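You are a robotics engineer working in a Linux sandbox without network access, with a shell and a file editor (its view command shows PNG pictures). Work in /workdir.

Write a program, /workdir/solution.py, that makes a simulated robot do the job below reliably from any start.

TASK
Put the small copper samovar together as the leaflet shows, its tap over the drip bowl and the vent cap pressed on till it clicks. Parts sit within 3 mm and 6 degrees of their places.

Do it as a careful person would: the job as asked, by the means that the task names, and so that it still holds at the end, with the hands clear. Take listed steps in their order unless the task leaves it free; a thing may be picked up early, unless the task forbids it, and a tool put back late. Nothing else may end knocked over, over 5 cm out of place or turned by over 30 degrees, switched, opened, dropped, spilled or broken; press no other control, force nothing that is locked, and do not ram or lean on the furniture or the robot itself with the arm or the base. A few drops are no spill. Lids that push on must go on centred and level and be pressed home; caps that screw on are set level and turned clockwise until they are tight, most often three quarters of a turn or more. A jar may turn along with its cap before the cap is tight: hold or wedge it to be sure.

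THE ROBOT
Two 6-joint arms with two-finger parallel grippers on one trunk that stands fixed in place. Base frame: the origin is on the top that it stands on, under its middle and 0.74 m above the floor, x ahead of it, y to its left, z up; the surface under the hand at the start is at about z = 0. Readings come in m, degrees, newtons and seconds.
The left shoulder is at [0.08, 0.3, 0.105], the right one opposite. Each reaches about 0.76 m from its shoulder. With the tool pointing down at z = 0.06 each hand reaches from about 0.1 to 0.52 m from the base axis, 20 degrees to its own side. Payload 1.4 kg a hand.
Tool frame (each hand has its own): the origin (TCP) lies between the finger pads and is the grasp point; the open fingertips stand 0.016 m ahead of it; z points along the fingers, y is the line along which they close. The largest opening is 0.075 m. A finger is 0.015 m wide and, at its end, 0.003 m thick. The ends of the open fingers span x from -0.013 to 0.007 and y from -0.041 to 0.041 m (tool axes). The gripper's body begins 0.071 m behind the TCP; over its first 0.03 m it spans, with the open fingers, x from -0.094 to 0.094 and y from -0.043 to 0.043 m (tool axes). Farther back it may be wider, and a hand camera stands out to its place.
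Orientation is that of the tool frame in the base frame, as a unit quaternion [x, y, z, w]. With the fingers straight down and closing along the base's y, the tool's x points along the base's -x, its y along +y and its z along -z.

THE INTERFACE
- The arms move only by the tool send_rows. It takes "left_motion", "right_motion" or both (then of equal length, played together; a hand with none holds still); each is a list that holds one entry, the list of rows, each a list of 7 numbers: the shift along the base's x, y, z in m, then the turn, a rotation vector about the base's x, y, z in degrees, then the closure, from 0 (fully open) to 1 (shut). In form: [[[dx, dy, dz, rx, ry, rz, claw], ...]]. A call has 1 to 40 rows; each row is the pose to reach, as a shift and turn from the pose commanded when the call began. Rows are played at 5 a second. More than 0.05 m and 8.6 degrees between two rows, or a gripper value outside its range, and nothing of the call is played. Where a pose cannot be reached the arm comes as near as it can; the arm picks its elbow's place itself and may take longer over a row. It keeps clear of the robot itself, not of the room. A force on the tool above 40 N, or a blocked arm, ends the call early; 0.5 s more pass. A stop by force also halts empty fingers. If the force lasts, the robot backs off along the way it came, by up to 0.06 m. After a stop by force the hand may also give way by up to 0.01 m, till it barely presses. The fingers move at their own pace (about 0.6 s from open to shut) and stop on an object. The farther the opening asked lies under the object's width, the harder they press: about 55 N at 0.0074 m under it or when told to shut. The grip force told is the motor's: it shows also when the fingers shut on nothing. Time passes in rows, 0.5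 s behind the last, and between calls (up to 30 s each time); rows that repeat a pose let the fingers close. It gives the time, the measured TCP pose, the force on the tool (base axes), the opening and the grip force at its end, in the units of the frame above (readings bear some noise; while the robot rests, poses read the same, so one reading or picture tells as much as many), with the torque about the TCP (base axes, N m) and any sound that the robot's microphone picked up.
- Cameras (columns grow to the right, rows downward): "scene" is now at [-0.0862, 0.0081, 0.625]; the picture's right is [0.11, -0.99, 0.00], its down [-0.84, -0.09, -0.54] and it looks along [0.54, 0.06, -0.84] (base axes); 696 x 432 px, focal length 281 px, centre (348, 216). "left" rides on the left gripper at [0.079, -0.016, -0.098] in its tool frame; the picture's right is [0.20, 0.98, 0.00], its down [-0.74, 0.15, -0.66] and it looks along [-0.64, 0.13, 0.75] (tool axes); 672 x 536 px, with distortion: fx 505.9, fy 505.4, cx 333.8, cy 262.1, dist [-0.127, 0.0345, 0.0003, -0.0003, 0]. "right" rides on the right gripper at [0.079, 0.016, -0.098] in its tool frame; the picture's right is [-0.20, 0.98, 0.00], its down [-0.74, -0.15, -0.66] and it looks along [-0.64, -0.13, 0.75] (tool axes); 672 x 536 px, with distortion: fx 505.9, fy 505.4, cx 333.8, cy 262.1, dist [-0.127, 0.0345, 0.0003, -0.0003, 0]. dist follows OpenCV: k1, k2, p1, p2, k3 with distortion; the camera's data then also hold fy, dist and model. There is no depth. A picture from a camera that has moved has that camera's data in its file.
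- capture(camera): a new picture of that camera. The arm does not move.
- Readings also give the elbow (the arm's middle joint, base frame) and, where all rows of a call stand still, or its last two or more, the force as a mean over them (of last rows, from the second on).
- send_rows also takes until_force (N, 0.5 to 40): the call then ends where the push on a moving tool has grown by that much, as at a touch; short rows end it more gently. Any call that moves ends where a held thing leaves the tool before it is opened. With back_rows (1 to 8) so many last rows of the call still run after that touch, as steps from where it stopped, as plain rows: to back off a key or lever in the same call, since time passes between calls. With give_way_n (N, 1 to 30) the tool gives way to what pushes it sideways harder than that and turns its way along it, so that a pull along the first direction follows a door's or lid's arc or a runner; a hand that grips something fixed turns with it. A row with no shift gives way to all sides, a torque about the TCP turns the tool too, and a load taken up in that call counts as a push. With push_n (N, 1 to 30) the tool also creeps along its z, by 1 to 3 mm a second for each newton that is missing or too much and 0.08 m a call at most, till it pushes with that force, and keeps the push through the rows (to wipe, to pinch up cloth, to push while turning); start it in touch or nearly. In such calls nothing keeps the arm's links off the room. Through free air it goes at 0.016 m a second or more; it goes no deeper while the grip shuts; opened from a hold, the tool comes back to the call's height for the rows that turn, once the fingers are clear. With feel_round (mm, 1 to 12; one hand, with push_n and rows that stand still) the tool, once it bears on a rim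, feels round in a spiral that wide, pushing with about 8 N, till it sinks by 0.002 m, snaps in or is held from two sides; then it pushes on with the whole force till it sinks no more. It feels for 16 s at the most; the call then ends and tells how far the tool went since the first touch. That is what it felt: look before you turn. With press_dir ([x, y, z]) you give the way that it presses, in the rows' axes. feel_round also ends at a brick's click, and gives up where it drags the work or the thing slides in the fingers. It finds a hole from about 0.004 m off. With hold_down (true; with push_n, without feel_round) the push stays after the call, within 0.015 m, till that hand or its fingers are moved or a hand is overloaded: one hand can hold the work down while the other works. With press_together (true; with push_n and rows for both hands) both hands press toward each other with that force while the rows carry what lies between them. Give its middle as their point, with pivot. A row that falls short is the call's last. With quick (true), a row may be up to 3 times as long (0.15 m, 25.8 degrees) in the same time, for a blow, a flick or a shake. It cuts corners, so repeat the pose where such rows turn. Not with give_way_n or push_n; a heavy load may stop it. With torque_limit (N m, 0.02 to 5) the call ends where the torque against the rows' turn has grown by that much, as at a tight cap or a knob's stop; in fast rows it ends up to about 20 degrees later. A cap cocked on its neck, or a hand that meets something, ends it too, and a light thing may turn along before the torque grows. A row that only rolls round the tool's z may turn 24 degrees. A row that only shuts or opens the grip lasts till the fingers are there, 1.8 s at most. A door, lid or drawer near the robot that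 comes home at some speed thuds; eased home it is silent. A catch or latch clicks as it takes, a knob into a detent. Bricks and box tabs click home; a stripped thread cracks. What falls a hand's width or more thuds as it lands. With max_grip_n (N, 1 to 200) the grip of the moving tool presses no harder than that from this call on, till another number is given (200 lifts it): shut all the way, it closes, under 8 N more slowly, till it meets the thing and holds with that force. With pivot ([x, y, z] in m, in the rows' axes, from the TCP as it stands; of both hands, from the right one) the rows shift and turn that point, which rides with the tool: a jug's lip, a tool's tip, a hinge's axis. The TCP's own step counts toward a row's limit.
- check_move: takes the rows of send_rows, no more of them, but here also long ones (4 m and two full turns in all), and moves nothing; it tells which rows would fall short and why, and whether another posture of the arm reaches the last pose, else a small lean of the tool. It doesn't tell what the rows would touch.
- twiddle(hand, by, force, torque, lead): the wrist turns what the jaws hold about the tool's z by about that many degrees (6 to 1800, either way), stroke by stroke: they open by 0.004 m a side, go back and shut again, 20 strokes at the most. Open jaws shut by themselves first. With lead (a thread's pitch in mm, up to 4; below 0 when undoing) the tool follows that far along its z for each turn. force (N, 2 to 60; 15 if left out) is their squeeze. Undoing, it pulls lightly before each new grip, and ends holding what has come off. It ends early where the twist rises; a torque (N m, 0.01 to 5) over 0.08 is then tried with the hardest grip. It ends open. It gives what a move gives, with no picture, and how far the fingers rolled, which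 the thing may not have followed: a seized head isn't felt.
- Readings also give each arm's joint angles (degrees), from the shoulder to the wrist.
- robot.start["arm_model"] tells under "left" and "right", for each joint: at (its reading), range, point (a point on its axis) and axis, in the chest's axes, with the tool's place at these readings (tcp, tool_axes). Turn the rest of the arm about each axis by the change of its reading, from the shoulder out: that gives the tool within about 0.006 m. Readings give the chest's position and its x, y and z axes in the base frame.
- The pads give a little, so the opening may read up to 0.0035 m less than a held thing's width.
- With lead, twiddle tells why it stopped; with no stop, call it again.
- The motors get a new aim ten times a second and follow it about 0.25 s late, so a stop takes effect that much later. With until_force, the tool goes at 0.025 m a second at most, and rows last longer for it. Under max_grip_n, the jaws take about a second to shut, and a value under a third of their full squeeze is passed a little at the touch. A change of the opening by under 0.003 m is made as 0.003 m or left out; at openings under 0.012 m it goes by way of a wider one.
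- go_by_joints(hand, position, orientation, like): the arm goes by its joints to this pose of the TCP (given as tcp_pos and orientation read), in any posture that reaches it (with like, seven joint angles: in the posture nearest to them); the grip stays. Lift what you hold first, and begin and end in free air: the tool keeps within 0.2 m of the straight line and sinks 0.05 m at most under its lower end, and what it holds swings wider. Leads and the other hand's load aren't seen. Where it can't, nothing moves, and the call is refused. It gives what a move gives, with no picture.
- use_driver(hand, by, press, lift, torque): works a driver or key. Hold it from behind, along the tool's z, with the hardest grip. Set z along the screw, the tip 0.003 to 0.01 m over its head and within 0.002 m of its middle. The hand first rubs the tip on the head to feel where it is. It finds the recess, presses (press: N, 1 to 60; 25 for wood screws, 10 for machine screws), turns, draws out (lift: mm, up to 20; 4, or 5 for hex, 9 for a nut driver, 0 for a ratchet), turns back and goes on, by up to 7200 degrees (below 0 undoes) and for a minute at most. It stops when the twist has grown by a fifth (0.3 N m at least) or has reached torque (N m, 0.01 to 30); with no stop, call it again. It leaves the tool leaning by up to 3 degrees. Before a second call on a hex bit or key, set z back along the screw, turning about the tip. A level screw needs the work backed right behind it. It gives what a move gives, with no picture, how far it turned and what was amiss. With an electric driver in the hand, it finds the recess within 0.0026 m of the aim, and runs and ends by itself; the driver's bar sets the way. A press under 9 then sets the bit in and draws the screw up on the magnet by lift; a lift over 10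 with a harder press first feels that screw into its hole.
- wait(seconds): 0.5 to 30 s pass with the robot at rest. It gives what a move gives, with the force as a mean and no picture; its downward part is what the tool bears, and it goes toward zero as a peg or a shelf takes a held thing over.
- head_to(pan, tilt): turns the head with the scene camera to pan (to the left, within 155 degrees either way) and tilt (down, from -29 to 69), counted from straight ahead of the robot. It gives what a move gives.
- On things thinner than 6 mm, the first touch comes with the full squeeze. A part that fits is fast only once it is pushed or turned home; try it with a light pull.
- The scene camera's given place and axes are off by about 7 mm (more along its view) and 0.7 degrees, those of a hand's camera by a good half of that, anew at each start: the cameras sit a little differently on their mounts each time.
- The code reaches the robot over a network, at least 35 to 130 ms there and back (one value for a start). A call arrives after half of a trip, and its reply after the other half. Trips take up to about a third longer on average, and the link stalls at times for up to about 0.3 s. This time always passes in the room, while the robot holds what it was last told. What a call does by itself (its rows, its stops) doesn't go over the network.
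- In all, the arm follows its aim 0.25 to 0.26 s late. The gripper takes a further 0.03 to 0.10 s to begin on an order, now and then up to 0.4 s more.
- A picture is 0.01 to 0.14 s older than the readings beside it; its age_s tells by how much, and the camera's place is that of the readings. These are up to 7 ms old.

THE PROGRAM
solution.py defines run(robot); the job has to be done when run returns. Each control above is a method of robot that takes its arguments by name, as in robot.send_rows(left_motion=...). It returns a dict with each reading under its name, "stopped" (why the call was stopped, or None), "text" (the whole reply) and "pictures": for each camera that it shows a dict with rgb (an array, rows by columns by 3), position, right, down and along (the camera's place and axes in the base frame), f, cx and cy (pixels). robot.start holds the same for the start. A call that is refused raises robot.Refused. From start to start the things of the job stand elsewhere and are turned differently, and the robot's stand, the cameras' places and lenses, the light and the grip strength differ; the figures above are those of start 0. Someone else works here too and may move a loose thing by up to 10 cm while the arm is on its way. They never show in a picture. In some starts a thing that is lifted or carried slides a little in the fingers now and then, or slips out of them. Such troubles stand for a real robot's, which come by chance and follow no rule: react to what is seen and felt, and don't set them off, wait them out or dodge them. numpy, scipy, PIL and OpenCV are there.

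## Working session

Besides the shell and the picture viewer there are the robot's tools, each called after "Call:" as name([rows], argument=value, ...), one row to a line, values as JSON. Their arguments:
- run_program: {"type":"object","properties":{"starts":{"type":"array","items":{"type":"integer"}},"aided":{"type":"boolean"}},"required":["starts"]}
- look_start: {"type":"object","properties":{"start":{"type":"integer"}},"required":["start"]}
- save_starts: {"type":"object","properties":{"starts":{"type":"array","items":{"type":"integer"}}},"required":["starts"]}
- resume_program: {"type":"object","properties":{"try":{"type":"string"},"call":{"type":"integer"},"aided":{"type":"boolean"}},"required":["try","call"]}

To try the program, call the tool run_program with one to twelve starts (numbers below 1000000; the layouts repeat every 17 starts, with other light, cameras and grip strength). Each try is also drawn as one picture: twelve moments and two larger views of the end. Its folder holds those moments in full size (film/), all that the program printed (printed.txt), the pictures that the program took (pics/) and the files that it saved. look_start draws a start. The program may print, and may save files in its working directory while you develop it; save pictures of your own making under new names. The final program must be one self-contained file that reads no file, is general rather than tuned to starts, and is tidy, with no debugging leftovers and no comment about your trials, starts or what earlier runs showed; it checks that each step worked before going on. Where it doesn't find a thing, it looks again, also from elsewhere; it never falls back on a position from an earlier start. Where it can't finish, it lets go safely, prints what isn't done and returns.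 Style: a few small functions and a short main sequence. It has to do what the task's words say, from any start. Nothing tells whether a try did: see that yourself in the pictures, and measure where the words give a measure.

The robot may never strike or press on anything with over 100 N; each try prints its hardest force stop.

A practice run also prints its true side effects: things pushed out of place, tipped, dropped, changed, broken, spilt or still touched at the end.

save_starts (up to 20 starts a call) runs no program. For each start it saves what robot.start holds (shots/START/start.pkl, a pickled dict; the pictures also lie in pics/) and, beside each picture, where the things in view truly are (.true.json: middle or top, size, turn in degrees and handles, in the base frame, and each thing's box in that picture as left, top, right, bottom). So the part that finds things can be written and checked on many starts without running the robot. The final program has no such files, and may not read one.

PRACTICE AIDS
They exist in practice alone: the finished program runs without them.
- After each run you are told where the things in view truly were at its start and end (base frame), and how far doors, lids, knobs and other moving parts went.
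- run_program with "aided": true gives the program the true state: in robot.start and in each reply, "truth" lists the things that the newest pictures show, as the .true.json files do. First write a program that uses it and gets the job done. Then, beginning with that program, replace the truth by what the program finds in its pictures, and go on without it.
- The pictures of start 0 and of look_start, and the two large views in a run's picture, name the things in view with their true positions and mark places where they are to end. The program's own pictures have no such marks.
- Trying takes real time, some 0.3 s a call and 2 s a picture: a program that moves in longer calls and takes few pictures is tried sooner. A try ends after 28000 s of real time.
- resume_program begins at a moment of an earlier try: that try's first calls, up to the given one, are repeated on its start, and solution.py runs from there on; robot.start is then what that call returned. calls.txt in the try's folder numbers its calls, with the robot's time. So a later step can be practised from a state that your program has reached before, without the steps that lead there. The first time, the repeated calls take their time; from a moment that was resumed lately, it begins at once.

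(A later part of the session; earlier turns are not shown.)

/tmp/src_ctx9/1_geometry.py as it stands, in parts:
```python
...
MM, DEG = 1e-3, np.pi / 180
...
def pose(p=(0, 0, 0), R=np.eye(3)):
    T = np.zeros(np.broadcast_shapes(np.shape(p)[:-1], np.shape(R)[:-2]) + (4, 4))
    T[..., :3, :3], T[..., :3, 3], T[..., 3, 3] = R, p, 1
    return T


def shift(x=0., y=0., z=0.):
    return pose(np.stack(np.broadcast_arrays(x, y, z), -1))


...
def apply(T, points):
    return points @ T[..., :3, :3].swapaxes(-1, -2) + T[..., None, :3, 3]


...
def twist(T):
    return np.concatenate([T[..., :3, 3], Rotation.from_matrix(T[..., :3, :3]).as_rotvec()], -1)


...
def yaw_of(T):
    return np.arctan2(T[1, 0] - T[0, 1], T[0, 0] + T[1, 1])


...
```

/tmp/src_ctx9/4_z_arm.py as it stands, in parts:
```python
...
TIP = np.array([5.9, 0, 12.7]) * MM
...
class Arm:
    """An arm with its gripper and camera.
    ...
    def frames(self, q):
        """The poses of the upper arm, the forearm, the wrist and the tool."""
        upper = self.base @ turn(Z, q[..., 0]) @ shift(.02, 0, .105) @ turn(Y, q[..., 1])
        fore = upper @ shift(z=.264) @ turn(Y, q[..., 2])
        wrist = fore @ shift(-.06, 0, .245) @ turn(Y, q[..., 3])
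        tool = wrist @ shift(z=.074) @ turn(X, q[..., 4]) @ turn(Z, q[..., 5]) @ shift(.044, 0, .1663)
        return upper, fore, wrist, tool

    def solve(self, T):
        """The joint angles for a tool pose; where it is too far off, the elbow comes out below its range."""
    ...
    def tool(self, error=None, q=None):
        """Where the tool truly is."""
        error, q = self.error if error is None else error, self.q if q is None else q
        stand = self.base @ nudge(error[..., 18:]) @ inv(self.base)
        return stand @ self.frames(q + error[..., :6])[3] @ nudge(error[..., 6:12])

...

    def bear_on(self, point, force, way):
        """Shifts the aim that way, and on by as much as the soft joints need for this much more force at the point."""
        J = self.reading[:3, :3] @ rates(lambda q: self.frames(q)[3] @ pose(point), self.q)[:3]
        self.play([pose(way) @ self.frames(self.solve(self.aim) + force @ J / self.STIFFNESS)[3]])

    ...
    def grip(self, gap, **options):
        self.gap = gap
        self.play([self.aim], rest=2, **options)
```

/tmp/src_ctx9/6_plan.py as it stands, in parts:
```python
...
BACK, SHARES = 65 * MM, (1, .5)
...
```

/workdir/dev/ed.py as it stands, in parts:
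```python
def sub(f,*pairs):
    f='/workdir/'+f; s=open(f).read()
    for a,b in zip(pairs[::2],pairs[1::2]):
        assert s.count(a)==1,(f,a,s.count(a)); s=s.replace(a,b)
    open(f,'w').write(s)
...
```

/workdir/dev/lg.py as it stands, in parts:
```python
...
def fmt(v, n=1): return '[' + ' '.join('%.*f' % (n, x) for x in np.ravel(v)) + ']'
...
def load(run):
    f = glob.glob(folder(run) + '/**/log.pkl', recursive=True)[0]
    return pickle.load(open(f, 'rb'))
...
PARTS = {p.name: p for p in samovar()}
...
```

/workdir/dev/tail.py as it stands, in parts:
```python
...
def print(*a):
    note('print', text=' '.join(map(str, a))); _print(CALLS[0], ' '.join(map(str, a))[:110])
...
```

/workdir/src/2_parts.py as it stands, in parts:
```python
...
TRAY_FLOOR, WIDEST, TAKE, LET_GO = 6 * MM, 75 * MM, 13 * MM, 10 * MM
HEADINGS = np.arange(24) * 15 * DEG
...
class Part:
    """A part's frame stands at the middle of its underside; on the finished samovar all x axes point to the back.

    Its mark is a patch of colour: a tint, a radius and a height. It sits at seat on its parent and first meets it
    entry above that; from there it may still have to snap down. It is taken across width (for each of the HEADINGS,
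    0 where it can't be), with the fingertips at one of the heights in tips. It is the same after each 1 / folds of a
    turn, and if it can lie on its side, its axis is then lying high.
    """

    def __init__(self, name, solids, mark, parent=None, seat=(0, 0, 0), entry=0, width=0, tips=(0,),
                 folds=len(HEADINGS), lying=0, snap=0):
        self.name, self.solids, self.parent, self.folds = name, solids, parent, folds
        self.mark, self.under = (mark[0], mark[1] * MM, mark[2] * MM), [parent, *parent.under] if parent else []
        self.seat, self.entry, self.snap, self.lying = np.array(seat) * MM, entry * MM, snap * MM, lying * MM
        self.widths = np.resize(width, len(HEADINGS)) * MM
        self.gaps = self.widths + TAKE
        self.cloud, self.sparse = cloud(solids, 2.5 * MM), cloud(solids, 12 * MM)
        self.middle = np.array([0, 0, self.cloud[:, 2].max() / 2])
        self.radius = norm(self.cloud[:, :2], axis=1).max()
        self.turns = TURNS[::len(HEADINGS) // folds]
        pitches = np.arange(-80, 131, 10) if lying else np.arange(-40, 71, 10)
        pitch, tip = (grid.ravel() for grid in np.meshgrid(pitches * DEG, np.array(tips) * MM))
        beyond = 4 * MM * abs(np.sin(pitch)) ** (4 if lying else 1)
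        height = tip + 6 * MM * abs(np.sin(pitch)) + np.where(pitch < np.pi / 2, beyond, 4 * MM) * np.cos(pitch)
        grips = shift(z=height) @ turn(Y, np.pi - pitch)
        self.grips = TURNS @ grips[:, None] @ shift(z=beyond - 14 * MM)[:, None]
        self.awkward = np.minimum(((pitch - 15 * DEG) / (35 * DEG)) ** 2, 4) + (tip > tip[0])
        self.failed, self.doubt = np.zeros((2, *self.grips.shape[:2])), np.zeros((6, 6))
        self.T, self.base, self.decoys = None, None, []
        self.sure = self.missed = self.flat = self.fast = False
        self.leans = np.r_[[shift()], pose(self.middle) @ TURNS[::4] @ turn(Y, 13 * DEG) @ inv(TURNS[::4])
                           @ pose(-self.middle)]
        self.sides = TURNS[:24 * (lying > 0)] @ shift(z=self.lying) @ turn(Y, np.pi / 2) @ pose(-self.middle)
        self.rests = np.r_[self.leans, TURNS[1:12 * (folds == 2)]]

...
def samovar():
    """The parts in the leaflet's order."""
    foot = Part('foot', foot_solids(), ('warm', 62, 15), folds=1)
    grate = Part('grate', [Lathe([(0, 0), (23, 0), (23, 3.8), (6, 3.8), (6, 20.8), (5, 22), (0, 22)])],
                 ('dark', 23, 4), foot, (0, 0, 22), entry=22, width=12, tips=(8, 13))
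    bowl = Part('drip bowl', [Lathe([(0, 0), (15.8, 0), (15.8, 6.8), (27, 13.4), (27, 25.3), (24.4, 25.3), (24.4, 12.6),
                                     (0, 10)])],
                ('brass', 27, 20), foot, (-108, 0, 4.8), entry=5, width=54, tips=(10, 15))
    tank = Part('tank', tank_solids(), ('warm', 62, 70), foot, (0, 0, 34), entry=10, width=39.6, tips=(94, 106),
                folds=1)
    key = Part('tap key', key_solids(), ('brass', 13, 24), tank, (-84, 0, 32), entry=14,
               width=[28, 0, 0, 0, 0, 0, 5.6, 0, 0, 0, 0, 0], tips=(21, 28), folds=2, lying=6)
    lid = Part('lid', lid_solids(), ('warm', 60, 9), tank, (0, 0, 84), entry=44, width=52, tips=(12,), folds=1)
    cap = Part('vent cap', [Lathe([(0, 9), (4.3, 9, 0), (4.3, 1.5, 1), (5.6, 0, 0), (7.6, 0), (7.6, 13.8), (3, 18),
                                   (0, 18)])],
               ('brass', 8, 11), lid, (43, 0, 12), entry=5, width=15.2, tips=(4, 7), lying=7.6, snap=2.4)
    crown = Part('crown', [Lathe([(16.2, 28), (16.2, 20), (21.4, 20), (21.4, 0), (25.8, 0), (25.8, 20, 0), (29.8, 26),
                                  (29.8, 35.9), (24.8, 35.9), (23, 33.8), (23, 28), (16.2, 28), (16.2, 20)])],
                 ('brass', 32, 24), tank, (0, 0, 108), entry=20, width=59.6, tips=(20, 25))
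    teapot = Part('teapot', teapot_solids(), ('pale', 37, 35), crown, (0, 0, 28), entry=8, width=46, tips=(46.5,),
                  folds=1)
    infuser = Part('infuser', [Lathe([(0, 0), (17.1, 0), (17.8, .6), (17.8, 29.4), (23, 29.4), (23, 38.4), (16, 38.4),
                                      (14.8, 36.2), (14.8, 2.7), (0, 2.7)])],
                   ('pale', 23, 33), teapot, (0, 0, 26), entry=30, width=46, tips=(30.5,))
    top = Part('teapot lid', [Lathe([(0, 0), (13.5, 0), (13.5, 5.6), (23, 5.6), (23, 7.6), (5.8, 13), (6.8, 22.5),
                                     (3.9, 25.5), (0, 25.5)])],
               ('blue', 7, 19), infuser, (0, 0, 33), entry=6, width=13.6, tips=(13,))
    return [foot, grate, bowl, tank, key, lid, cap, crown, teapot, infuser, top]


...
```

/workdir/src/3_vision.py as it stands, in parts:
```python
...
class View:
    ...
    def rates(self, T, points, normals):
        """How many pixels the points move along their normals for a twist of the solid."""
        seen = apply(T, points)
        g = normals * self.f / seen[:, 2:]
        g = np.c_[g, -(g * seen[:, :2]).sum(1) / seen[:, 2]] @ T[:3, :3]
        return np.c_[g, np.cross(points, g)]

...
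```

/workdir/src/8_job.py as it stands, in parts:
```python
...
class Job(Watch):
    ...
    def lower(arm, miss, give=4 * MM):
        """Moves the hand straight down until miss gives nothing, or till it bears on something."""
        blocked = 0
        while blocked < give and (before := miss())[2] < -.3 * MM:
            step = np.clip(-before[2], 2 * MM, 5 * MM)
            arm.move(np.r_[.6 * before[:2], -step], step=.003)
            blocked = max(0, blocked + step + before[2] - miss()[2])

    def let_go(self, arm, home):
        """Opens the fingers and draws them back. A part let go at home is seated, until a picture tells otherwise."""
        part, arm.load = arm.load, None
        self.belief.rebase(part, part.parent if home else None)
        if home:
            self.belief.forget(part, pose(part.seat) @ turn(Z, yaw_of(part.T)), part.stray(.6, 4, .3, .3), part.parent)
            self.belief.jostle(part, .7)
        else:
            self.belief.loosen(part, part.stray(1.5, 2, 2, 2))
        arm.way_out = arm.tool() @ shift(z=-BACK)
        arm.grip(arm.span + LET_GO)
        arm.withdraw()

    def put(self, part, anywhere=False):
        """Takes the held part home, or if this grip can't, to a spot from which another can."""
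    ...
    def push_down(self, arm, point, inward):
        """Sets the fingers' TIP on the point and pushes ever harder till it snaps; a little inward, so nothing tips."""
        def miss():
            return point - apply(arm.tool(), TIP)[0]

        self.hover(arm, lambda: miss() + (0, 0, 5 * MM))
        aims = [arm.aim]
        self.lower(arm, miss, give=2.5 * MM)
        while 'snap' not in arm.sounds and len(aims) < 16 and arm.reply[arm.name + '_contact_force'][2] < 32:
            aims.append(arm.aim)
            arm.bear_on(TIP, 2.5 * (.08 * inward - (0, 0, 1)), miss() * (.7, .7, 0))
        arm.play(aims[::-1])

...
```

```bash
cd /workdir/dev && export OMP_NUM_THREADS=1; python3 lg.py 041_start1035 all 140 163 | grep -E "play|see . (foot|tank)|>|print" | cut -c1-175
```

```text
140  play l tool [395.7 121.5 173.7] lag [-5.3 5.7 -5.8] [1.9 1.8 0.8] F [7.4 -2.7 0.0] open 39.9 load [395.2 120.2 64.0] tilt 2.6
140 >line_up tank
141  see l tank HELD ok 0.64/0.64 inn [0.0 -0.1 -0.1] [-0 0 0]  e-t [3.3 -0.2 0.9] tilt 2/3 yaw 1/1
141  see l foot  FAIL 0.00/0.00 inn [0.0 -0.0 0.0] [-0 -0 0]  e-t [4.2 -0.1 -0.4] tilt 0/0 yaw 0/0
142  play l tool [400.7 116.2 171.8] lag [-5.4 6.0 -6.5] [2.0 2.2 0.9] F [7.5 -3.5 -1.2] open 39.9 load [402.5 111.4 62.2] tilt 0.6
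143  see l tank HELD ok 0.65/0.65 inn [-0.0 -0.0 -0.0] [-0 0 0]  e-t [4.7 1.1 0.2] tilt 0/1 yaw 0/0
143  see l foot  FAIL 0.00/0.00 inn [0.0 0.0 -0.0] [0 0 -0]  e-t [4.1 0.1 -0.4] tilt 0/0 yaw 0/0
143 >inspect tank
145  play r tool [325.2 -53.9 230.7] lag [2.5 -0.9 -0.2] [-0.4 -0.6 -0.6] F [-3.6 -0.4 -3.5] open 74.9 
146  see r foot  ok 0.74/0.74 inn [-1.1 -0.5 -0.1] [-0 0 0]  e-t [4.1 -0.1 -0.3] tilt 0/0 yaw 0/0
146  see r tank HELD ok 0.58/0.58 inn [0.2 -0.3 -0.5] [0 0 -0]  e-t [4.3 0.7 -0.3] tilt 1/1 yaw 0/0
148  play r tool [108.8 -664.5 251.5] lag [0.2 1.7 0.2] [0.5 0.3 0.7] F [-0.6 -0.7 1.5] open 74.9 
149  play l tool [400.4 114.7 166.3] lag [-5.9 4.9 -6.9] [1.8 2.4 0.5] F [7.4 -2.2 -0.6] open 39.9 load [402.6 109.4 56.7] tilt 0.4
150  play l tool [401.0 116.8 162.8] lag [-6.5 5.6 -6.7] [1.9 2.4 0.6] F [6.2 -3.5 -1.0] open 39.9 load [403.3 111.7 53.2] tilt 0.3
151  play l tool [401.8 116.5 162.7] lag [-6.2 6.1 -6.7] [1.8 2.2 0.6] F [1.9 -0.5 -3.8] open 39.9 load [404.5 111.2 53.1] tilt 0.2
152  play l tool [401.6 115.7 163.0] lag [-5.7 5.6 -6.3] [1.6 2.1 0.5] F [4.8 -1.2 -2.1] open 39.9 load [404.4 110.1 53.4] tilt 0.3
153  play l tool [401.2 116.3 161.5] lag [-5.5 5.4 -7.5] [1.7 2.2 0.6] F [6.9 -2.8 0.6] open 39.9 load [403.9 111.0 51.9] tilt 0.2
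154  play l tool [401.1 116.4 157.1] lag [-5.5 5.6 -6.9] [1.8 2.2 0.5] F [6.8 -3.5 -1.1] open 39.9 load [403.9 111.1 47.5] tilt 0.2
155  play l tool [400.7 116.2 152.2] lag [-5.8 5.5 -6.8] [1.6 2.1 0.6] F [6.0 -3.3 -0.6] open 39.9 load [403.5 110.6 42.6] tilt 0.4
156  play l tool [401.0 116.4 150.7] lag [-5.7 5.5 -5.7] [1.7 2.1 0.6] F [5.1 -2.8 -1.6] open 39.9 load [404.0 110.9 41.1] tilt 0.3
157  play l tool [400.5 116.6 149.2] lag [-6.0 5.7 -5.2] [1.7 2.1 0.6] F [6.0 -2.6 1.2] open 39.9 load [403.5 111.1 39.6] tilt 0.3
157 >let_go left
158  play l tool [405.6 113.0 152.4] lag [-0.9 2.2 -2.2] [0.9 0.5 0.4] F [2.7 -1.0 1.4] open 49.8 
159  play l tool [387.3 143.5 204.6] lag [2.8 0.3 -2.7] [0.4 -0.3 0.7] F [0.4 -0.7 -2.8] open 49.8 
159 >verify left
160  see l tank  ok 0.70/0.72 inn [0.3 0.6 -0.5] [-0 0 3]  e-t [4.1 2.2 -0.4] tilt 0/0 yaw 3/5
160 >inspect tank
161  play l tool [331.2 182.8 213.5] lag [2.0 -1.4 -0.2] [-0.1 -0.2 -0.5] F [1.0 -0.4 0.0] open 49.8 
162  see l foot  ok 0.69 inn [-0.7 0.8 -0.6] [0 0 0]  e-t [4.2 0.5 -0.3] tilt 0/0 yaw 0/0
162  see l tank  ok 0.50/0.58 inn [-0.4 0.1 -0.2] [0 0 3] MOVED e-t [4.1 1.1 -0.4] tilt 0/0 yaw 6/5
162 print {'text': 'Trying again: the tank does not sit on its place.'}
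162 >pick tank
163  play l tool [367.7 126.2 206.2] lag [-2.2 0.1 0.7] [-0.3 0.5 -0.6] F [0.0 0.2 2.8] open 52.8 
```

```bash
cd /workdir/dev && export OMP_NUM_THREADS=1 && cat > jump.py <<'E'
from lg import *
from collections import defaultdict
R=defaultdict(list)
for d in sorted(sum([glob.glob('/workdir/runs/%s*'%a) for a in sys.argv[1:]],[])):
    if not glob.glob(d+'/**/log.pkl',recursive=True): continue
    L=[e for e in load(d) if e[0]=='note']
    for i,e in enumerate(L):
        if e[2]=='>let_go':
            a=[x for x in L[:i] if x[2]=='play' and x[3]['arm']==e[3]['part']][-1][3]; j=[k for k in range(i,len(L)) if L[k][2]=='<let_go'][0]
            b=[x for x in L[i:j] if x[2]=='play'][-2][3]
            t=[x for x in L[j:] if x[2]=='see' and x[3]['part']==e[3]['held']]
            m=twist(inv(a['tool'])@b['tool']); tr=t[0][3]['truth'] if t else None
            R[e[3]['held']].append((d[-4:],L[j+1][2]=='>verify',m[:3]*1e3,(b['tool']-a['tool'])[:3,3]*1e3,(a['aim']-a['reading'])[:3,3]*1e3,yaw_of(a['load'])/DEG,tr and tr['yaw']+90))
for n,r in R.items():
    M=np.array([x[2] for x in r]); print(n,len(r),'rms tool xyz',fmt(np.sqrt((M**2).mean(0))),'max',fmt(abs(M).max(0)))
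for n in ('tank','lid','teapot'):
  for x in R[n]:
    if n=='tank' or abs(x[2][1])>2: print(n,x[0],'home' if x[1] else 'spot','tool',fmt(x[2]),'base',fmt(x[3]),'aim-reading',fmt(x[4]),'yaw %.0f ->'%x[5],x[6])
E
python3 jump.py 040 041
```

```text
grate 18 rms tool xyz [0.4 0.6 0.8] max [0.7 1.6 1.9]
drip bowl 19 rms tool xyz [0.6 0.4 1.4] max [1.4 0.8 4.3]
tank 24 rms tool xyz [5.4 1.9 0.9] max [8.9 3.7 2.2]
tap key 22 rms tool xyz [0.4 0.5 0.7] max [1.2 1.1 2.0]
lid 18 rms tool xyz [1.1 0.6 0.6] max [3.0 1.5 1.8]
vent cap 22 rms tool xyz [0.8 0.4 0.7] max [2.1 1.0 1.8]
crown 17 rms tool xyz [0.7 0.3 0.6] max [1.6 0.7 1.6]
teapot 22 rms tool xyz [0.9 0.6 0.8] max [1.8 2.2 1.9]
infuser 19 rms tool xyz [1.0 0.5 0.6] max [3.4 1.2 1.7]
teapot lid 19 rms tool xyz [0.6 0.4 0.5] max [1.1 0.7 1.2]
tank 1020 home tool [-4.7 -2.3 1.2] base [4.9 0.2 2.2] aim-reading [6.9 0.6 4.7] yaw 0 -> 0.0
tank 1021 spot tool [0.6 0.4 0.1] base [0.5 0.4 -0.3] aim-reading [-0.5 -7.6 2.0] yaw 60 -> 60.0
tank 1021 home tool [-7.8 0.8 0.5] base [5.7 4.2 3.5] aim-reading [7.0 4.8 5.3] yaw -1 -> 0.0
tank 1022 home tool [-7.4 -2.0 0.2] base [4.6 -5.0 3.6] aim-reading [6.5 -4.9 6.5] yaw 0 -> 0.0
tank 1023 home tool [0.5 0.2 -0.0] base [-0.4 0.0 -0.3] aim-reading [3.5 -1.9 0.2] yaw 0 -> 0.0
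tank 1024 home tool [5.0 -1.3 -0.9] base [0.3 -3.7 3.7] aim-reading [-0.3 -8.9 -2.1] yaw 0 -> 180.0
tank 1025 home tool [-7.3 -2.0 0.0] base [5.6 -3.6 3.5] aim-reading [7.0 -5.1 6.4] yaw 0 -> 0.0
tank 1024 home tool [-8.9 -2.0 -2.2] base [4.7 -4.9 6.4] aim-reading [6.1 -4.7 8.8] yaw 1 -> 0.0
tank 1026 home tool [-7.0 -0.9 -0.3] base [4.6 -3.7 3.8] aim-reading [7.5 -6.2 6.5] yaw 1 -> 0.0
tank 1027 home tool [-6.0 -2.4 0.6] base [5.4 -1.0 3.5] aim-reading [7.7 0.0 6.8] yaw -0 -> 0.0
tank 1028 home tool [-7.3 2.6 -0.1] base [5.3 -4.1 3.8] aim-reading [5.7 -6.3 6.0] yaw -0 -> 0.0
tank 1029 home tool [-5.8 -1.4 0.4] base [3.8 -3.8 2.5] aim-reading [7.5 -5.0 6.6] yaw 0 -> 0.0
tank 1030 spot tool [0.4 -0.2 0.0] base [-0.4 0.1 -0.2] aim-reading [8.0 -3.1 3.2] yaw 90 -> 270.0
tank 1030 home tool [-7.3 -2.2 -0.0] base [5.9 -0.7 4.7] aim-reading [7.8 -0.0 7.1] yaw 0 -> 1.0
tank 1031 spot tool [-1.1 1.9 0.6] base [1.0 -2.0 -0.2] aim-reading [1.5 -3.1 0.8] yaw 45 -> 224.0
tank 1031 home tool [-1.7 -2.0 0.5] base [1.8 -1.9 0.3] aim-reading [2.2 -4.7 2.3] yaw 1 -> 0.0
tank 1032 home tool [-8.6 -1.3 -0.7] base [6.5 -3.1 4.9] aim-reading [9.3 -2.6 6.9] yaw 0 -> 1.0
tank 1033 home tool [0.6 0.0 0.5] base [-0.3 0.1 -0.7] aim-reading [8.8 -3.1 4.6] yaw -0 -> 0.0
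tank 1034 spot tool [-2.2 -3.7 2.0] base [4.6 0.7 -0.6] aim-reading [6.8 1.9 0.2] yaw -75 -> -72.0
tank 1034 home tool [-2.0 -3.1 1.2] base [3.0 -2.4 -0.2] aim-reading [5.1 -3.4 1.1] yaw -1 -> 1.0
tank 1035 spot tool [-2.9 1.9 1.6] base [-0.0 -3.8 0.2] aim-reading [-0.8 -5.8 -0.2] yaw 15 -> 15.0
tank 1035 home tool [-6.4 2.6 0.2] base [5.1 -3.5 3.1] aim-reading [6.0 -5.7 5.2] yaw 0 -> 5.0
tank 1035 home tool [-6.7 -0.6 0.3] base [4.8 -3.4 3.1] aim-reading [7.8 -4.9 6.1] yaw 0 -> 0.0
tank 1036 home tool [0.8 0.3 0.5] base [-0.4 0.4 -0.8] aim-reading [8.2 -3.5 4.6] yaw -1 -> 0.0
teapot 1027 spot tool [-1.4 2.2 1.0] base [2.6 1.0 -0.1] aim-reading [5.6 -0.5 -1.6] yaw 105 -> 105.0
```

```bash
cd /workdir/dev && export OMP_NUM_THREADS=1 && cat > jump2.py <<'E'
from lg import *
class R: pass
for d in sorted(sum([glob.glob('/workdir/runs/%s*'%a) for a in sys.argv[1:]],[])):
    A=load(d); st=dict(A[0][4]); st['pictures']={c:dict(p,rgb=np.zeros((16,16,3),np.uint8)) for c,p in st['pictures'].items()}; r=R(); r.start=st
    arms={n:Arm(r,n) for n in ('left','right')}
    L=[e for e in A if e[0]=='note']
    for i,e in enumerate(L):
        if e[2]=='>let_go' and e[3]['held']=='tank':
            arm=arms[e[3]['part']]
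            a=[x for x in L[:i] if x[2]=='play' and x[3]['arm']==arm.name][-1][3]; j=[k for k in range(i,len(L)) if L[k][2]=='<let_go'][0]
            b=[x for x in L[i:j] if x[2]=='play'][-2][3]
            point=apply(inv(a['tool'])@a['load'],PARTS['tank'].middle)[0]; q=arm.solve(a['reading'])
            J=a['reading'][:3,:3]@rates(lambda q: arm.frames(q)[3]@pose(point),q)[:3]
            dq=np.array([0,0,1.])@J/arm.STIFFNESS
            print(d[-4:],'per N',fmt(dq/DEG,2),'jump',fmt((arm.solve(b['reading'])-q)/DEG,2),'lag',fmt((arm.solve(a['aim'])-q)/DEG,2))
E
python3 jump2.py 041
```

```text
1024 per N [-0.00 -0.08 -0.07 -0.53 -0.03 -0.02] jump [-0.06 -0.65 0.24 -2.07 -0.01 0.01] lag [-0.11 -0.76 0.16 -2.30 -0.60 -0.40]
1026 per N [-0.00 -0.08 -0.07 -0.50 -0.00 -0.02] jump [0.06 0.03 -0.41 -1.11 0.05 -0.04] lag [-0.07 -0.16 -0.24 -2.30 -0.41 -0.37]
1027 per N [0.00 -0.08 -0.06 -0.32 -0.36 -0.01] jump [-0.12 -0.07 0.03 -1.23 -1.66 -0.08] lag [-0.00 -0.65 0.49 -2.07 -2.21 -0.09]
1028 per N [-0.00 -0.08 -0.07 -0.49 0.08 0.01] jump [0.04 -0.48 0.50 -2.22 0.05 -0.09] lag [-0.00 -0.60 0.50 -2.72 0.51 0.15]
1029 per N [-0.00 -0.08 -0.06 -0.43 -0.08 0.01] jump [-0.02 -0.13 0.08 -1.44 0.05 0.05] lag [-0.02 -0.22 -0.32 -2.03 -0.59 -0.28]
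1030 per N [-0.00 -0.06 -0.06 -0.31 0.17 -0.01] jump [-0.06 -0.03 0.05 0.04 -0.16 -0.02] lag [-0.01 -0.25 0.20 -2.20 1.07 0.54]
1030 per N [-0.00 -0.07 -0.06 -0.29 -0.36 0.00] jump [0.08 -0.40 0.14 -1.49 -1.30 0.09] lag [0.00 -0.61 0.16 -1.79 -2.18 0.00]
1031 per N [0.00 -0.06 -0.06 -0.31 0.02 0.03] jump [0.05 -0.14 0.26 -0.80 -0.04 -0.02] lag [-0.03 -0.27 0.31 -1.13 -0.24 0.12]
1031 per N [-0.00 -0.08 -0.06 -0.41 -0.15 -0.02] jump [-0.02 -0.09 0.20 -0.81 -0.01 0.11] lag [-0.20 0.10 -0.34 -0.79 -0.18 -1.10]
1032 per N [0.00 -0.07 -0.06 -0.44 -0.08 0.01] jump [-0.06 -0.41 0.13 -2.00 -0.43 -0.03] lag [0.10 -0.38 -0.15 -2.30 -0.73 -0.21]
1033 per N [-0.00 -0.07 -0.06 -0.41 -0.06 0.00] jump [-0.02 0.15 -0.09 0.19 -0.03 -0.03] lag [0.06 -0.25 0.10 -2.42 -0.60 -0.34]
1034 per N [-0.00 -0.07 -0.06 -0.25 -0.26 -0.02] jump [-0.12 -0.01 0.42 -1.49 -0.79 -0.07] lag [-0.18 0.16 0.27 -1.85 -1.43 -0.25]
1034 per N [0.00 -0.07 -0.06 -0.36 -0.18 -0.02] jump [-0.01 -0.10 0.36 -1.25 -0.00 -0.08] lag [-0.03 0.03 0.11 -1.56 -0.18 -0.27]
1035 per N [0.00 -0.08 -0.06 -0.33 0.23 -0.00] jump [-0.03 0.07 0.10 -1.04 0.31 -0.14] lag [0.03 0.03 0.47 -1.76 1.07 0.41]
1035 per N [-0.00 -0.07 -0.06 -0.37 0.18 -0.01] jump [-0.15 -0.14 -0.04 -1.52 0.06 0.04] lag [-0.06 -0.44 0.15 -2.22 0.86 0.17]
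1035 per N [0.00 -0.07 -0.06 -0.44 0.03 -0.01] jump [-0.10 0.01 -0.22 -1.27 0.04 0.10] lag [-0.05 -0.27 -0.20 -2.17 0.21 0.38]
1036 per N [0.00 -0.07 -0.06 -0.40 -0.07 0.00] jump [0.01 0.10 -0.00 0.15 0.01 0.11] lag [-0.05 -0.46 0.35 -2.59 -0.63 -0.40]
```

```bash
cd /workdir; cd dev; export OMP_NUM_THREADS=1; python3 - <<'E'
from lg import *
L=load('041_start1035')
for e in L:
    if e[0]=='call' and e[1] in (139,140,157,158): print(e[1],e[2],e[4]['text'][:900],'\n')
E
```

```text
139 capture taken 

140 send_rows clock: 334.3
left_tcp_pos: [0.3934, 0.1226, 0.1759]
left_orientation: [0.483, 0.841, -0.134, 0.203]
left_contact_force: [7.4, -2.7, 0.0]
left_mean force: [6.33, -2.09, -0.5]
left_torque: [0.1, 0.06, 0.09]
left_opening: 0.0399
left_gripper_force: 51.0
left_joint angles: [23.8, 11.3, 0.0, 81.5, 64.7, 72.5, -32.4]
left_elbow: [0.1261, 0.271, 0.364]
right_tcp_pos: [0.1216, -0.6472, 0.2411]
right_orientation: [0.623, 0.747, -0.149, 0.176]
right_contact_force: [0.0, 0.0, 0.3]
right_mean force: [-0.03, 0.11, 0.11]
right_torque: [0.0, -0.01, 0.03]
right_opening: 0.0749
right_gripper_force: 0.1
right_joint angles: [-79.9, 8.0, 0.0, 70.0, 75.3, 90.1, -0.2]
right_elbow: [0.0699, -0.3561, 0.3661]
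left joints allow a turn about the tool's z of: [80.0, -160.0]
chest position: [-0.0002, -0.0, 0.1051]
chest axes: [[1.0, 0.0, -0.0001], [0.0, 1.0, 0.0], [0.0001, 0.0, 1.0]]
head pan, tilt: [0.0, 57.9] 

157 send_rows clock: 362.3
left_tcp_pos: [0.3978, 0.117, 0.1521]
left_orientation: [0.49, 0.829, -0.146, 0.225]
left_contact_force: [6.0, -2.6, 1.2]
left_torque: [0.2, 0.15, 0.02]
left_opening: 0.0399
left_gripper_force: 50.8
left_joint angles: [23.6, 9.7, 0.0, 89.7, 55.8, 70.6, -33.3]
left_elbow: [0.119, 0.2741, 0.3651]
right_tcp_pos: [0.1216, -0.6467, 0.242]
right_orientation: [0.621, 0.749, -0.148, 0.175]
right_contact_force: [-1.3, -0.2, 1.3]
right_torque: [0.0, 0.01, 0.08]
right_opening: 0.0749
right_gripper_force: 0.1
right_joint angles: [-79.9, 8.2, 0.0, 69.6, 75.7, 89.9, -0.6]
right_elbow: [0.07, -0.357, 0.366]
left joints allow a turn about the tool's z of: [80.0, -160.0]
chest position: [-0.0002, -0.0, 0.1051]
chest axes: [[1.0, 0.0, 0.0], [0.0, 1.0, 0.0], [0.0, 0.0, 1.0]]
head pan, tilt: [0.0, 57.9] 

158 send_rows clock: 363.8
left_tcp_pos: [0.4029, 0.1135, 0.1551]
left_orientation: [0.492, 0.824, -0.145, 0.239]
left_contact_force: [2.7, -1.0, 1.4]
left_mean force: [3.85, -1.44, 0.51]
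left_torque: [0.07, 0.01, 0.06]
left_opening: 0.0498
left_gripper_force: 0.1
left_joint angles: [23.7, 9.6, 0.0, 89.7, 54.2, 70.5, -33.3]
left_elbow: [0.1179, 0.2741, 0.3648]
right_tcp_pos: [0.1216, -0.6467, 0.242]
right_orientation: [0.621, 0.749, -0.148, 0.175]
right_contact_force: [-0.1, -0.5, 0.8]
right_mean force: [-0.59, 0.09, 0.68]
right_torque: [0.05, 0.01, 0.06]
right_opening: 0.0749
right_gripper_force: 0.0
right_joint angles: [-79.9, 8.2, 0.0, 69.6, 75.7, 89.9, -0.6]
right_elbow: [0.07, -0.357, 0.366]
left joints allow a turn about the tool's z of: [80.0, -160.0]
chest position: [-0.0002, -0.0, 0.1051]
chest axes: [[1.0, 0.0, 0.0], [0.0, 1.0, 0.0], [0.0, 0.0, 1.0]]
head pan, tilt: [0.0, 57.9] 
```

```bash
cd /workdir/dev; export OMP_NUM_THREADS=1; python3 - <<'E'
from lg import *
import collections
# what do replies say besides readings, and is the commanded pose ever re-based?
C=collections.Counter()
for d in sorted(glob.glob('/workdir/runs/041*'))[:8]:
    L=load(d)
    for e in L:
        if e[0]=='call' and e[2]=='send_rows':
            for l in e[4]['text'].split('\n'):
                k=l.split(':')[0]
                if not (k.startswith(('left_','right_','chest','head','clock')) or 'allow a turn' in k): C[l[:150]]+=1
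print(*C.most_common(20),sep='\n')
# lag before / after swings that began with a large lag
for d in sorted(glob.glob('/workdir/runs/041*'))[:8]:
    P=[e for e in load(d) if e[0]=='note' and e[2]=='play']
    print(d[-4:],'max lag',fmt(np.sort([norm((e[3]['aim']-e[3]['reading'])[:3,3])*1e3 for e in P])[-8:]),'last',fmt([(e[3]['aim']-e[3]['reading'])[:3,3]*1e3 for e in P[-2:]]))
E
```

```text
('heard: snap', 8)
('stopped in row 5 (left hand): the held thing left the tool; the commanded pose is now the measured one', 2)
('stopped in row 5 (right hand): the held thing left the tool; the commanded pose is now the measured one', 2)
('stopped in row 12 (right hand): the held thing left the tool; the commanded pose is now the measured one', 1)
1024 max lag [11.8 12.0 12.4 14.7 21.2 27.2 32.9 38.1] last [6.2 -1.9 0.2 1.6 -0.0 -2.0]
1026 max lag [12.7 12.8 13.1 15.5 21.1 25.9 30.7 35.3] last [3.7 -0.4 1.8 -0.7 2.8 -0.4]
1027 max lag [11.8 11.8 11.8 12.0 12.1 17.5 22.2 26.2] last [-0.4 3.7 1.6 -0.8 -1.2 -0.7]
1028 max lag [11.7 11.8 11.8 12.1 17.9 22.8 26.4 30.4] last [1.7 -0.3 0.7 -1.9 -0.3 -1.0]
1029 max lag [12.0 12.1 12.3 12.8 17.1 22.3 26.9 31.0] last [1.5 -0.0 1.9 -1.4 1.5 -1.1]
1030 max lag [10.8 10.9 11.0 11.8 12.0 15.9 19.7 22.8] last [2.1 0.8 1.1 1.6 1.1 -2.4]
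1031 max lag [8.2 10.2 17.6 24.4 30.7 36.7 42.6 47.8] last [-0.2 -0.3 -0.4 -2.1 -3.3 0.1]
1032 max lag [11.5 11.8 11.9 11.9 12.1 12.1 12.3 14.5] last [3.4 0.9 1.5 -1.6 1.2 -2.0]
```

```bash
cd /workdir/dev; export OMP_NUM_THREADS=1; python3 - <<'E'
from lg import *
for d in ('041_start1033','041_start1036','040_start1023','041_start1031'):
    L=load(d)
    n=[e[1] for e in L if e[0]=='note' and e[2]=='>let_go' and e[3]['held']=='tank'][-1]
    t=[e[1] for e in L if e[0]=='note' and e[2]=='>take' and e[1]<n][-1]
    print(d)
    for e in L:
        if e[0]=='note' and e[2]=='play' and (n-1<=e[1]<=n+7 or t<=e[1]<=t+5):
            k=e[3]; print('  ',e[1],k['arm'][0],'lag',fmt((k['aim']-k['reading'])[:3,3]*1e3),'F',fmt(k['force']),'open %.1f'%(k['opening']*1e3),'<<' if e[1]==n else '')
E
```

```text
041_start1033
   117 l lag [0.9 0.2 -1.2] F [-0.9 0.1 0.4] open 38.6 
   118 l lag [4.6 -0.5 3.7] F [-6.8 0.4 -8.8] open 38.6 
   120 l lag [5.5 -2.1 4.2] F [-6.1 3.6 -9.8] open 38.6 
   122 l lag [9.5 -3.7 5.1] F [2.7 -2.2 -1.0] open 38.6 
   134 l lag [9.0 -3.7 5.9] F [5.9 -3.6 -0.3] open 38.6 
   135 l lag [8.8 -3.1 4.6] F [4.7 -2.5 1.2] open 38.6 <<
   136 l lag [9.1 -3.2 5.3] F [-0.1 0.1 0.2] open 49.5 
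   137 l lag [-2.3 1.5 1.4] F [4.6 -1.9 1.1] open 49.5 
   139 l lag [-1.4 0.8 2.4] F [1.1 -0.9 -1.9] open 49.5 
   142 l lag [-1.3 2.8 -0.5] F [-1.2 -6.9 -4.7] open 49.5 
041_start1036
   139 l lag [1.3 -1.3 -0.8] F [-5.5 -0.3 -0.7] open 38.5 
   140 l lag [4.6 -1.6 2.2] F [-7.5 -0.7 -8.9] open 38.5 
   142 l lag [3.1 -3.6 3.3] F [-4.9 5.4 -8.3] open 38.5 
   144 l lag [7.3 -5.2 4.7] F [4.6 -2.7 -0.7] open 38.5 
   158 l lag [7.6 -3.7 4.7] F [4.1 -2.6 -1.1] open 38.5 
   159 l lag [8.2 -3.5 4.6] F [5.0 -3.2 -0.4] open 38.5 <<
   160 l lag [8.6 -3.9 5.4] F [0.3 -0.1 -0.2] open 49.7 
   161 l lag [-2.1 1.9 2.0] F [0.1 1.4 -3.1] open 49.7 
   163 l lag [-1.4 -1.9 0.4] F [-0.4 1.1 -3.2] open 49.7 
   166 l lag [1.7 3.7 -0.0] F [-0.4 -3.9 -2.8] open 49.7 
040_start1023
   151 r lag [1.5 -0.9 3.3] F [0.8 0.8 -0.5] open 39.8 
   152 r lag [6.1 4.9 7.3] F [-8.0 -8.9 -8.5] open 39.8 
   154 r lag [5.0 0.7 5.9] F [4.8 1.3 -0.6] open 39.8 
   156 r lag [6.2 0.3 5.9] F [5.2 1.3 -1.1] open 39.8 
   172 r lag [5.3 -1.6 1.6] F [3.6 0.3 2.3] open 39.8 
   173 r lag [3.5 -1.9 0.2] F [1.8 0.6 4.6] open 39.8 <<
   174 r lag [3.9 -1.9 0.5] F [0.6 0.7 -0.3] open 49.7 
   175 r lag [-7.5 -5.7 -5.1] F [0.0 1.3 -3.4] open 49.7 
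   177 r lag [3.8 -2.9 -0.6] F [-1.0 -0.8 -3.4] open 49.7 
   180 r lag [1.0 0.9 -3.8] F [1.0 -2.0 1.0] open 18.7 
041_start1031
   169 l lag [-0.5 -1.1 -1.5] F [0.1 0.8 3.8] open 39.8 
   170 l lag [-2.4 -0.7 1.1] F [-2.0 4.7 -9.5] open 39.8 
   173 l lag [4.9 -3.0 4.5] F [-5.5 6.0 -8.4] open 39.8 
   188 l lag [1.5 -4.5 3.6] F [5.7 -5.6 1.3] open 39.8 
   189 l lag [2.2 -4.7 2.3] F [5.4 -6.0 3.9] open 39.8 <<
   190 l lag [0.5 -2.8 1.7] F [-0.9 1.3 -1.6] open 49.5 
   191 l lag [-2.4 1.0 -2.2] F [-4.9 8.0 -6.3] open 49.5 
   193 l lag [-2.0 -2.4 -0.1] F [4.1 -5.8 3.6] open 49.5 
   195 l lag [-3.6 0.7 0.1] F [-1.1 1.4 -3.7] open 49.5 
```

```bash
cd /workdir/dev && python3 - <<'E'
from ed import *
sub('src/2_parts.py',
'''    turn, and if it can lie on its side, its axis is then lying high.
''','''    turn, and if it can lie on its side, its axis is then lying high. Its weight (N) is given if it makes an arm sag.
''',
"folds=len(HEADINGS), lying=0, snap=0):\n        self.name, self.solids, self.parent, self.folds = name, solids, parent, folds",
"folds=len(HEADINGS), lying=0, snap=0, weight=0):\n        self.name, self.solids, self.parent, self.folds, self.weight = name, solids, parent, folds, weight",
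"tips=(94, 106),\n                folds=1)","tips=(94, 106),\n                folds=1, weight=4)")
sub('src/4_z_arm.py',"def bear_on(self, point, force, way):","def bear_on(self, force, point=(0, 0, 0), way=(0, 0, 0)):")
sub('src/8_job.py',
"arm.bear_on(TIP, 2.5 * (.08 * inward - (0, 0, 1)), miss() * (.7, .7, 0))","arm.bear_on(2.5 * (.08 * inward - (0, 0, 1)), TIP, miss() * (.7, .7, 0))",
"blocked = max(0, blocked + step + before[2] - miss()[2])","blocked = max(0, blocked + step - 1.2 * (miss() - before)[2])",
'''        """Opens the fingers and draws them back. A part let go at home is seated, until a picture tells otherwise."""
''','''        """Hands the weight over, opens and draws back. At home the part is seated, until a picture tells otherwise."""
''',
'''        arm.way_out = arm.tool() @ shift(z=-BACK)
        arm.grip(arm.span + LET_GO)
''','''        arm.way_out = arm.tool() @ shift(z=-BACK)
        if part.weight:
            arm.bear_on(np.array([0, 0, -part.weight]))
        arm.grip(arm.span + LET_GO)
''')
E
cd ..; ./build.sh tail && awk 'length>120 {print FILENAME": "FNR}' src/*.py
```

```text
(no output)
```

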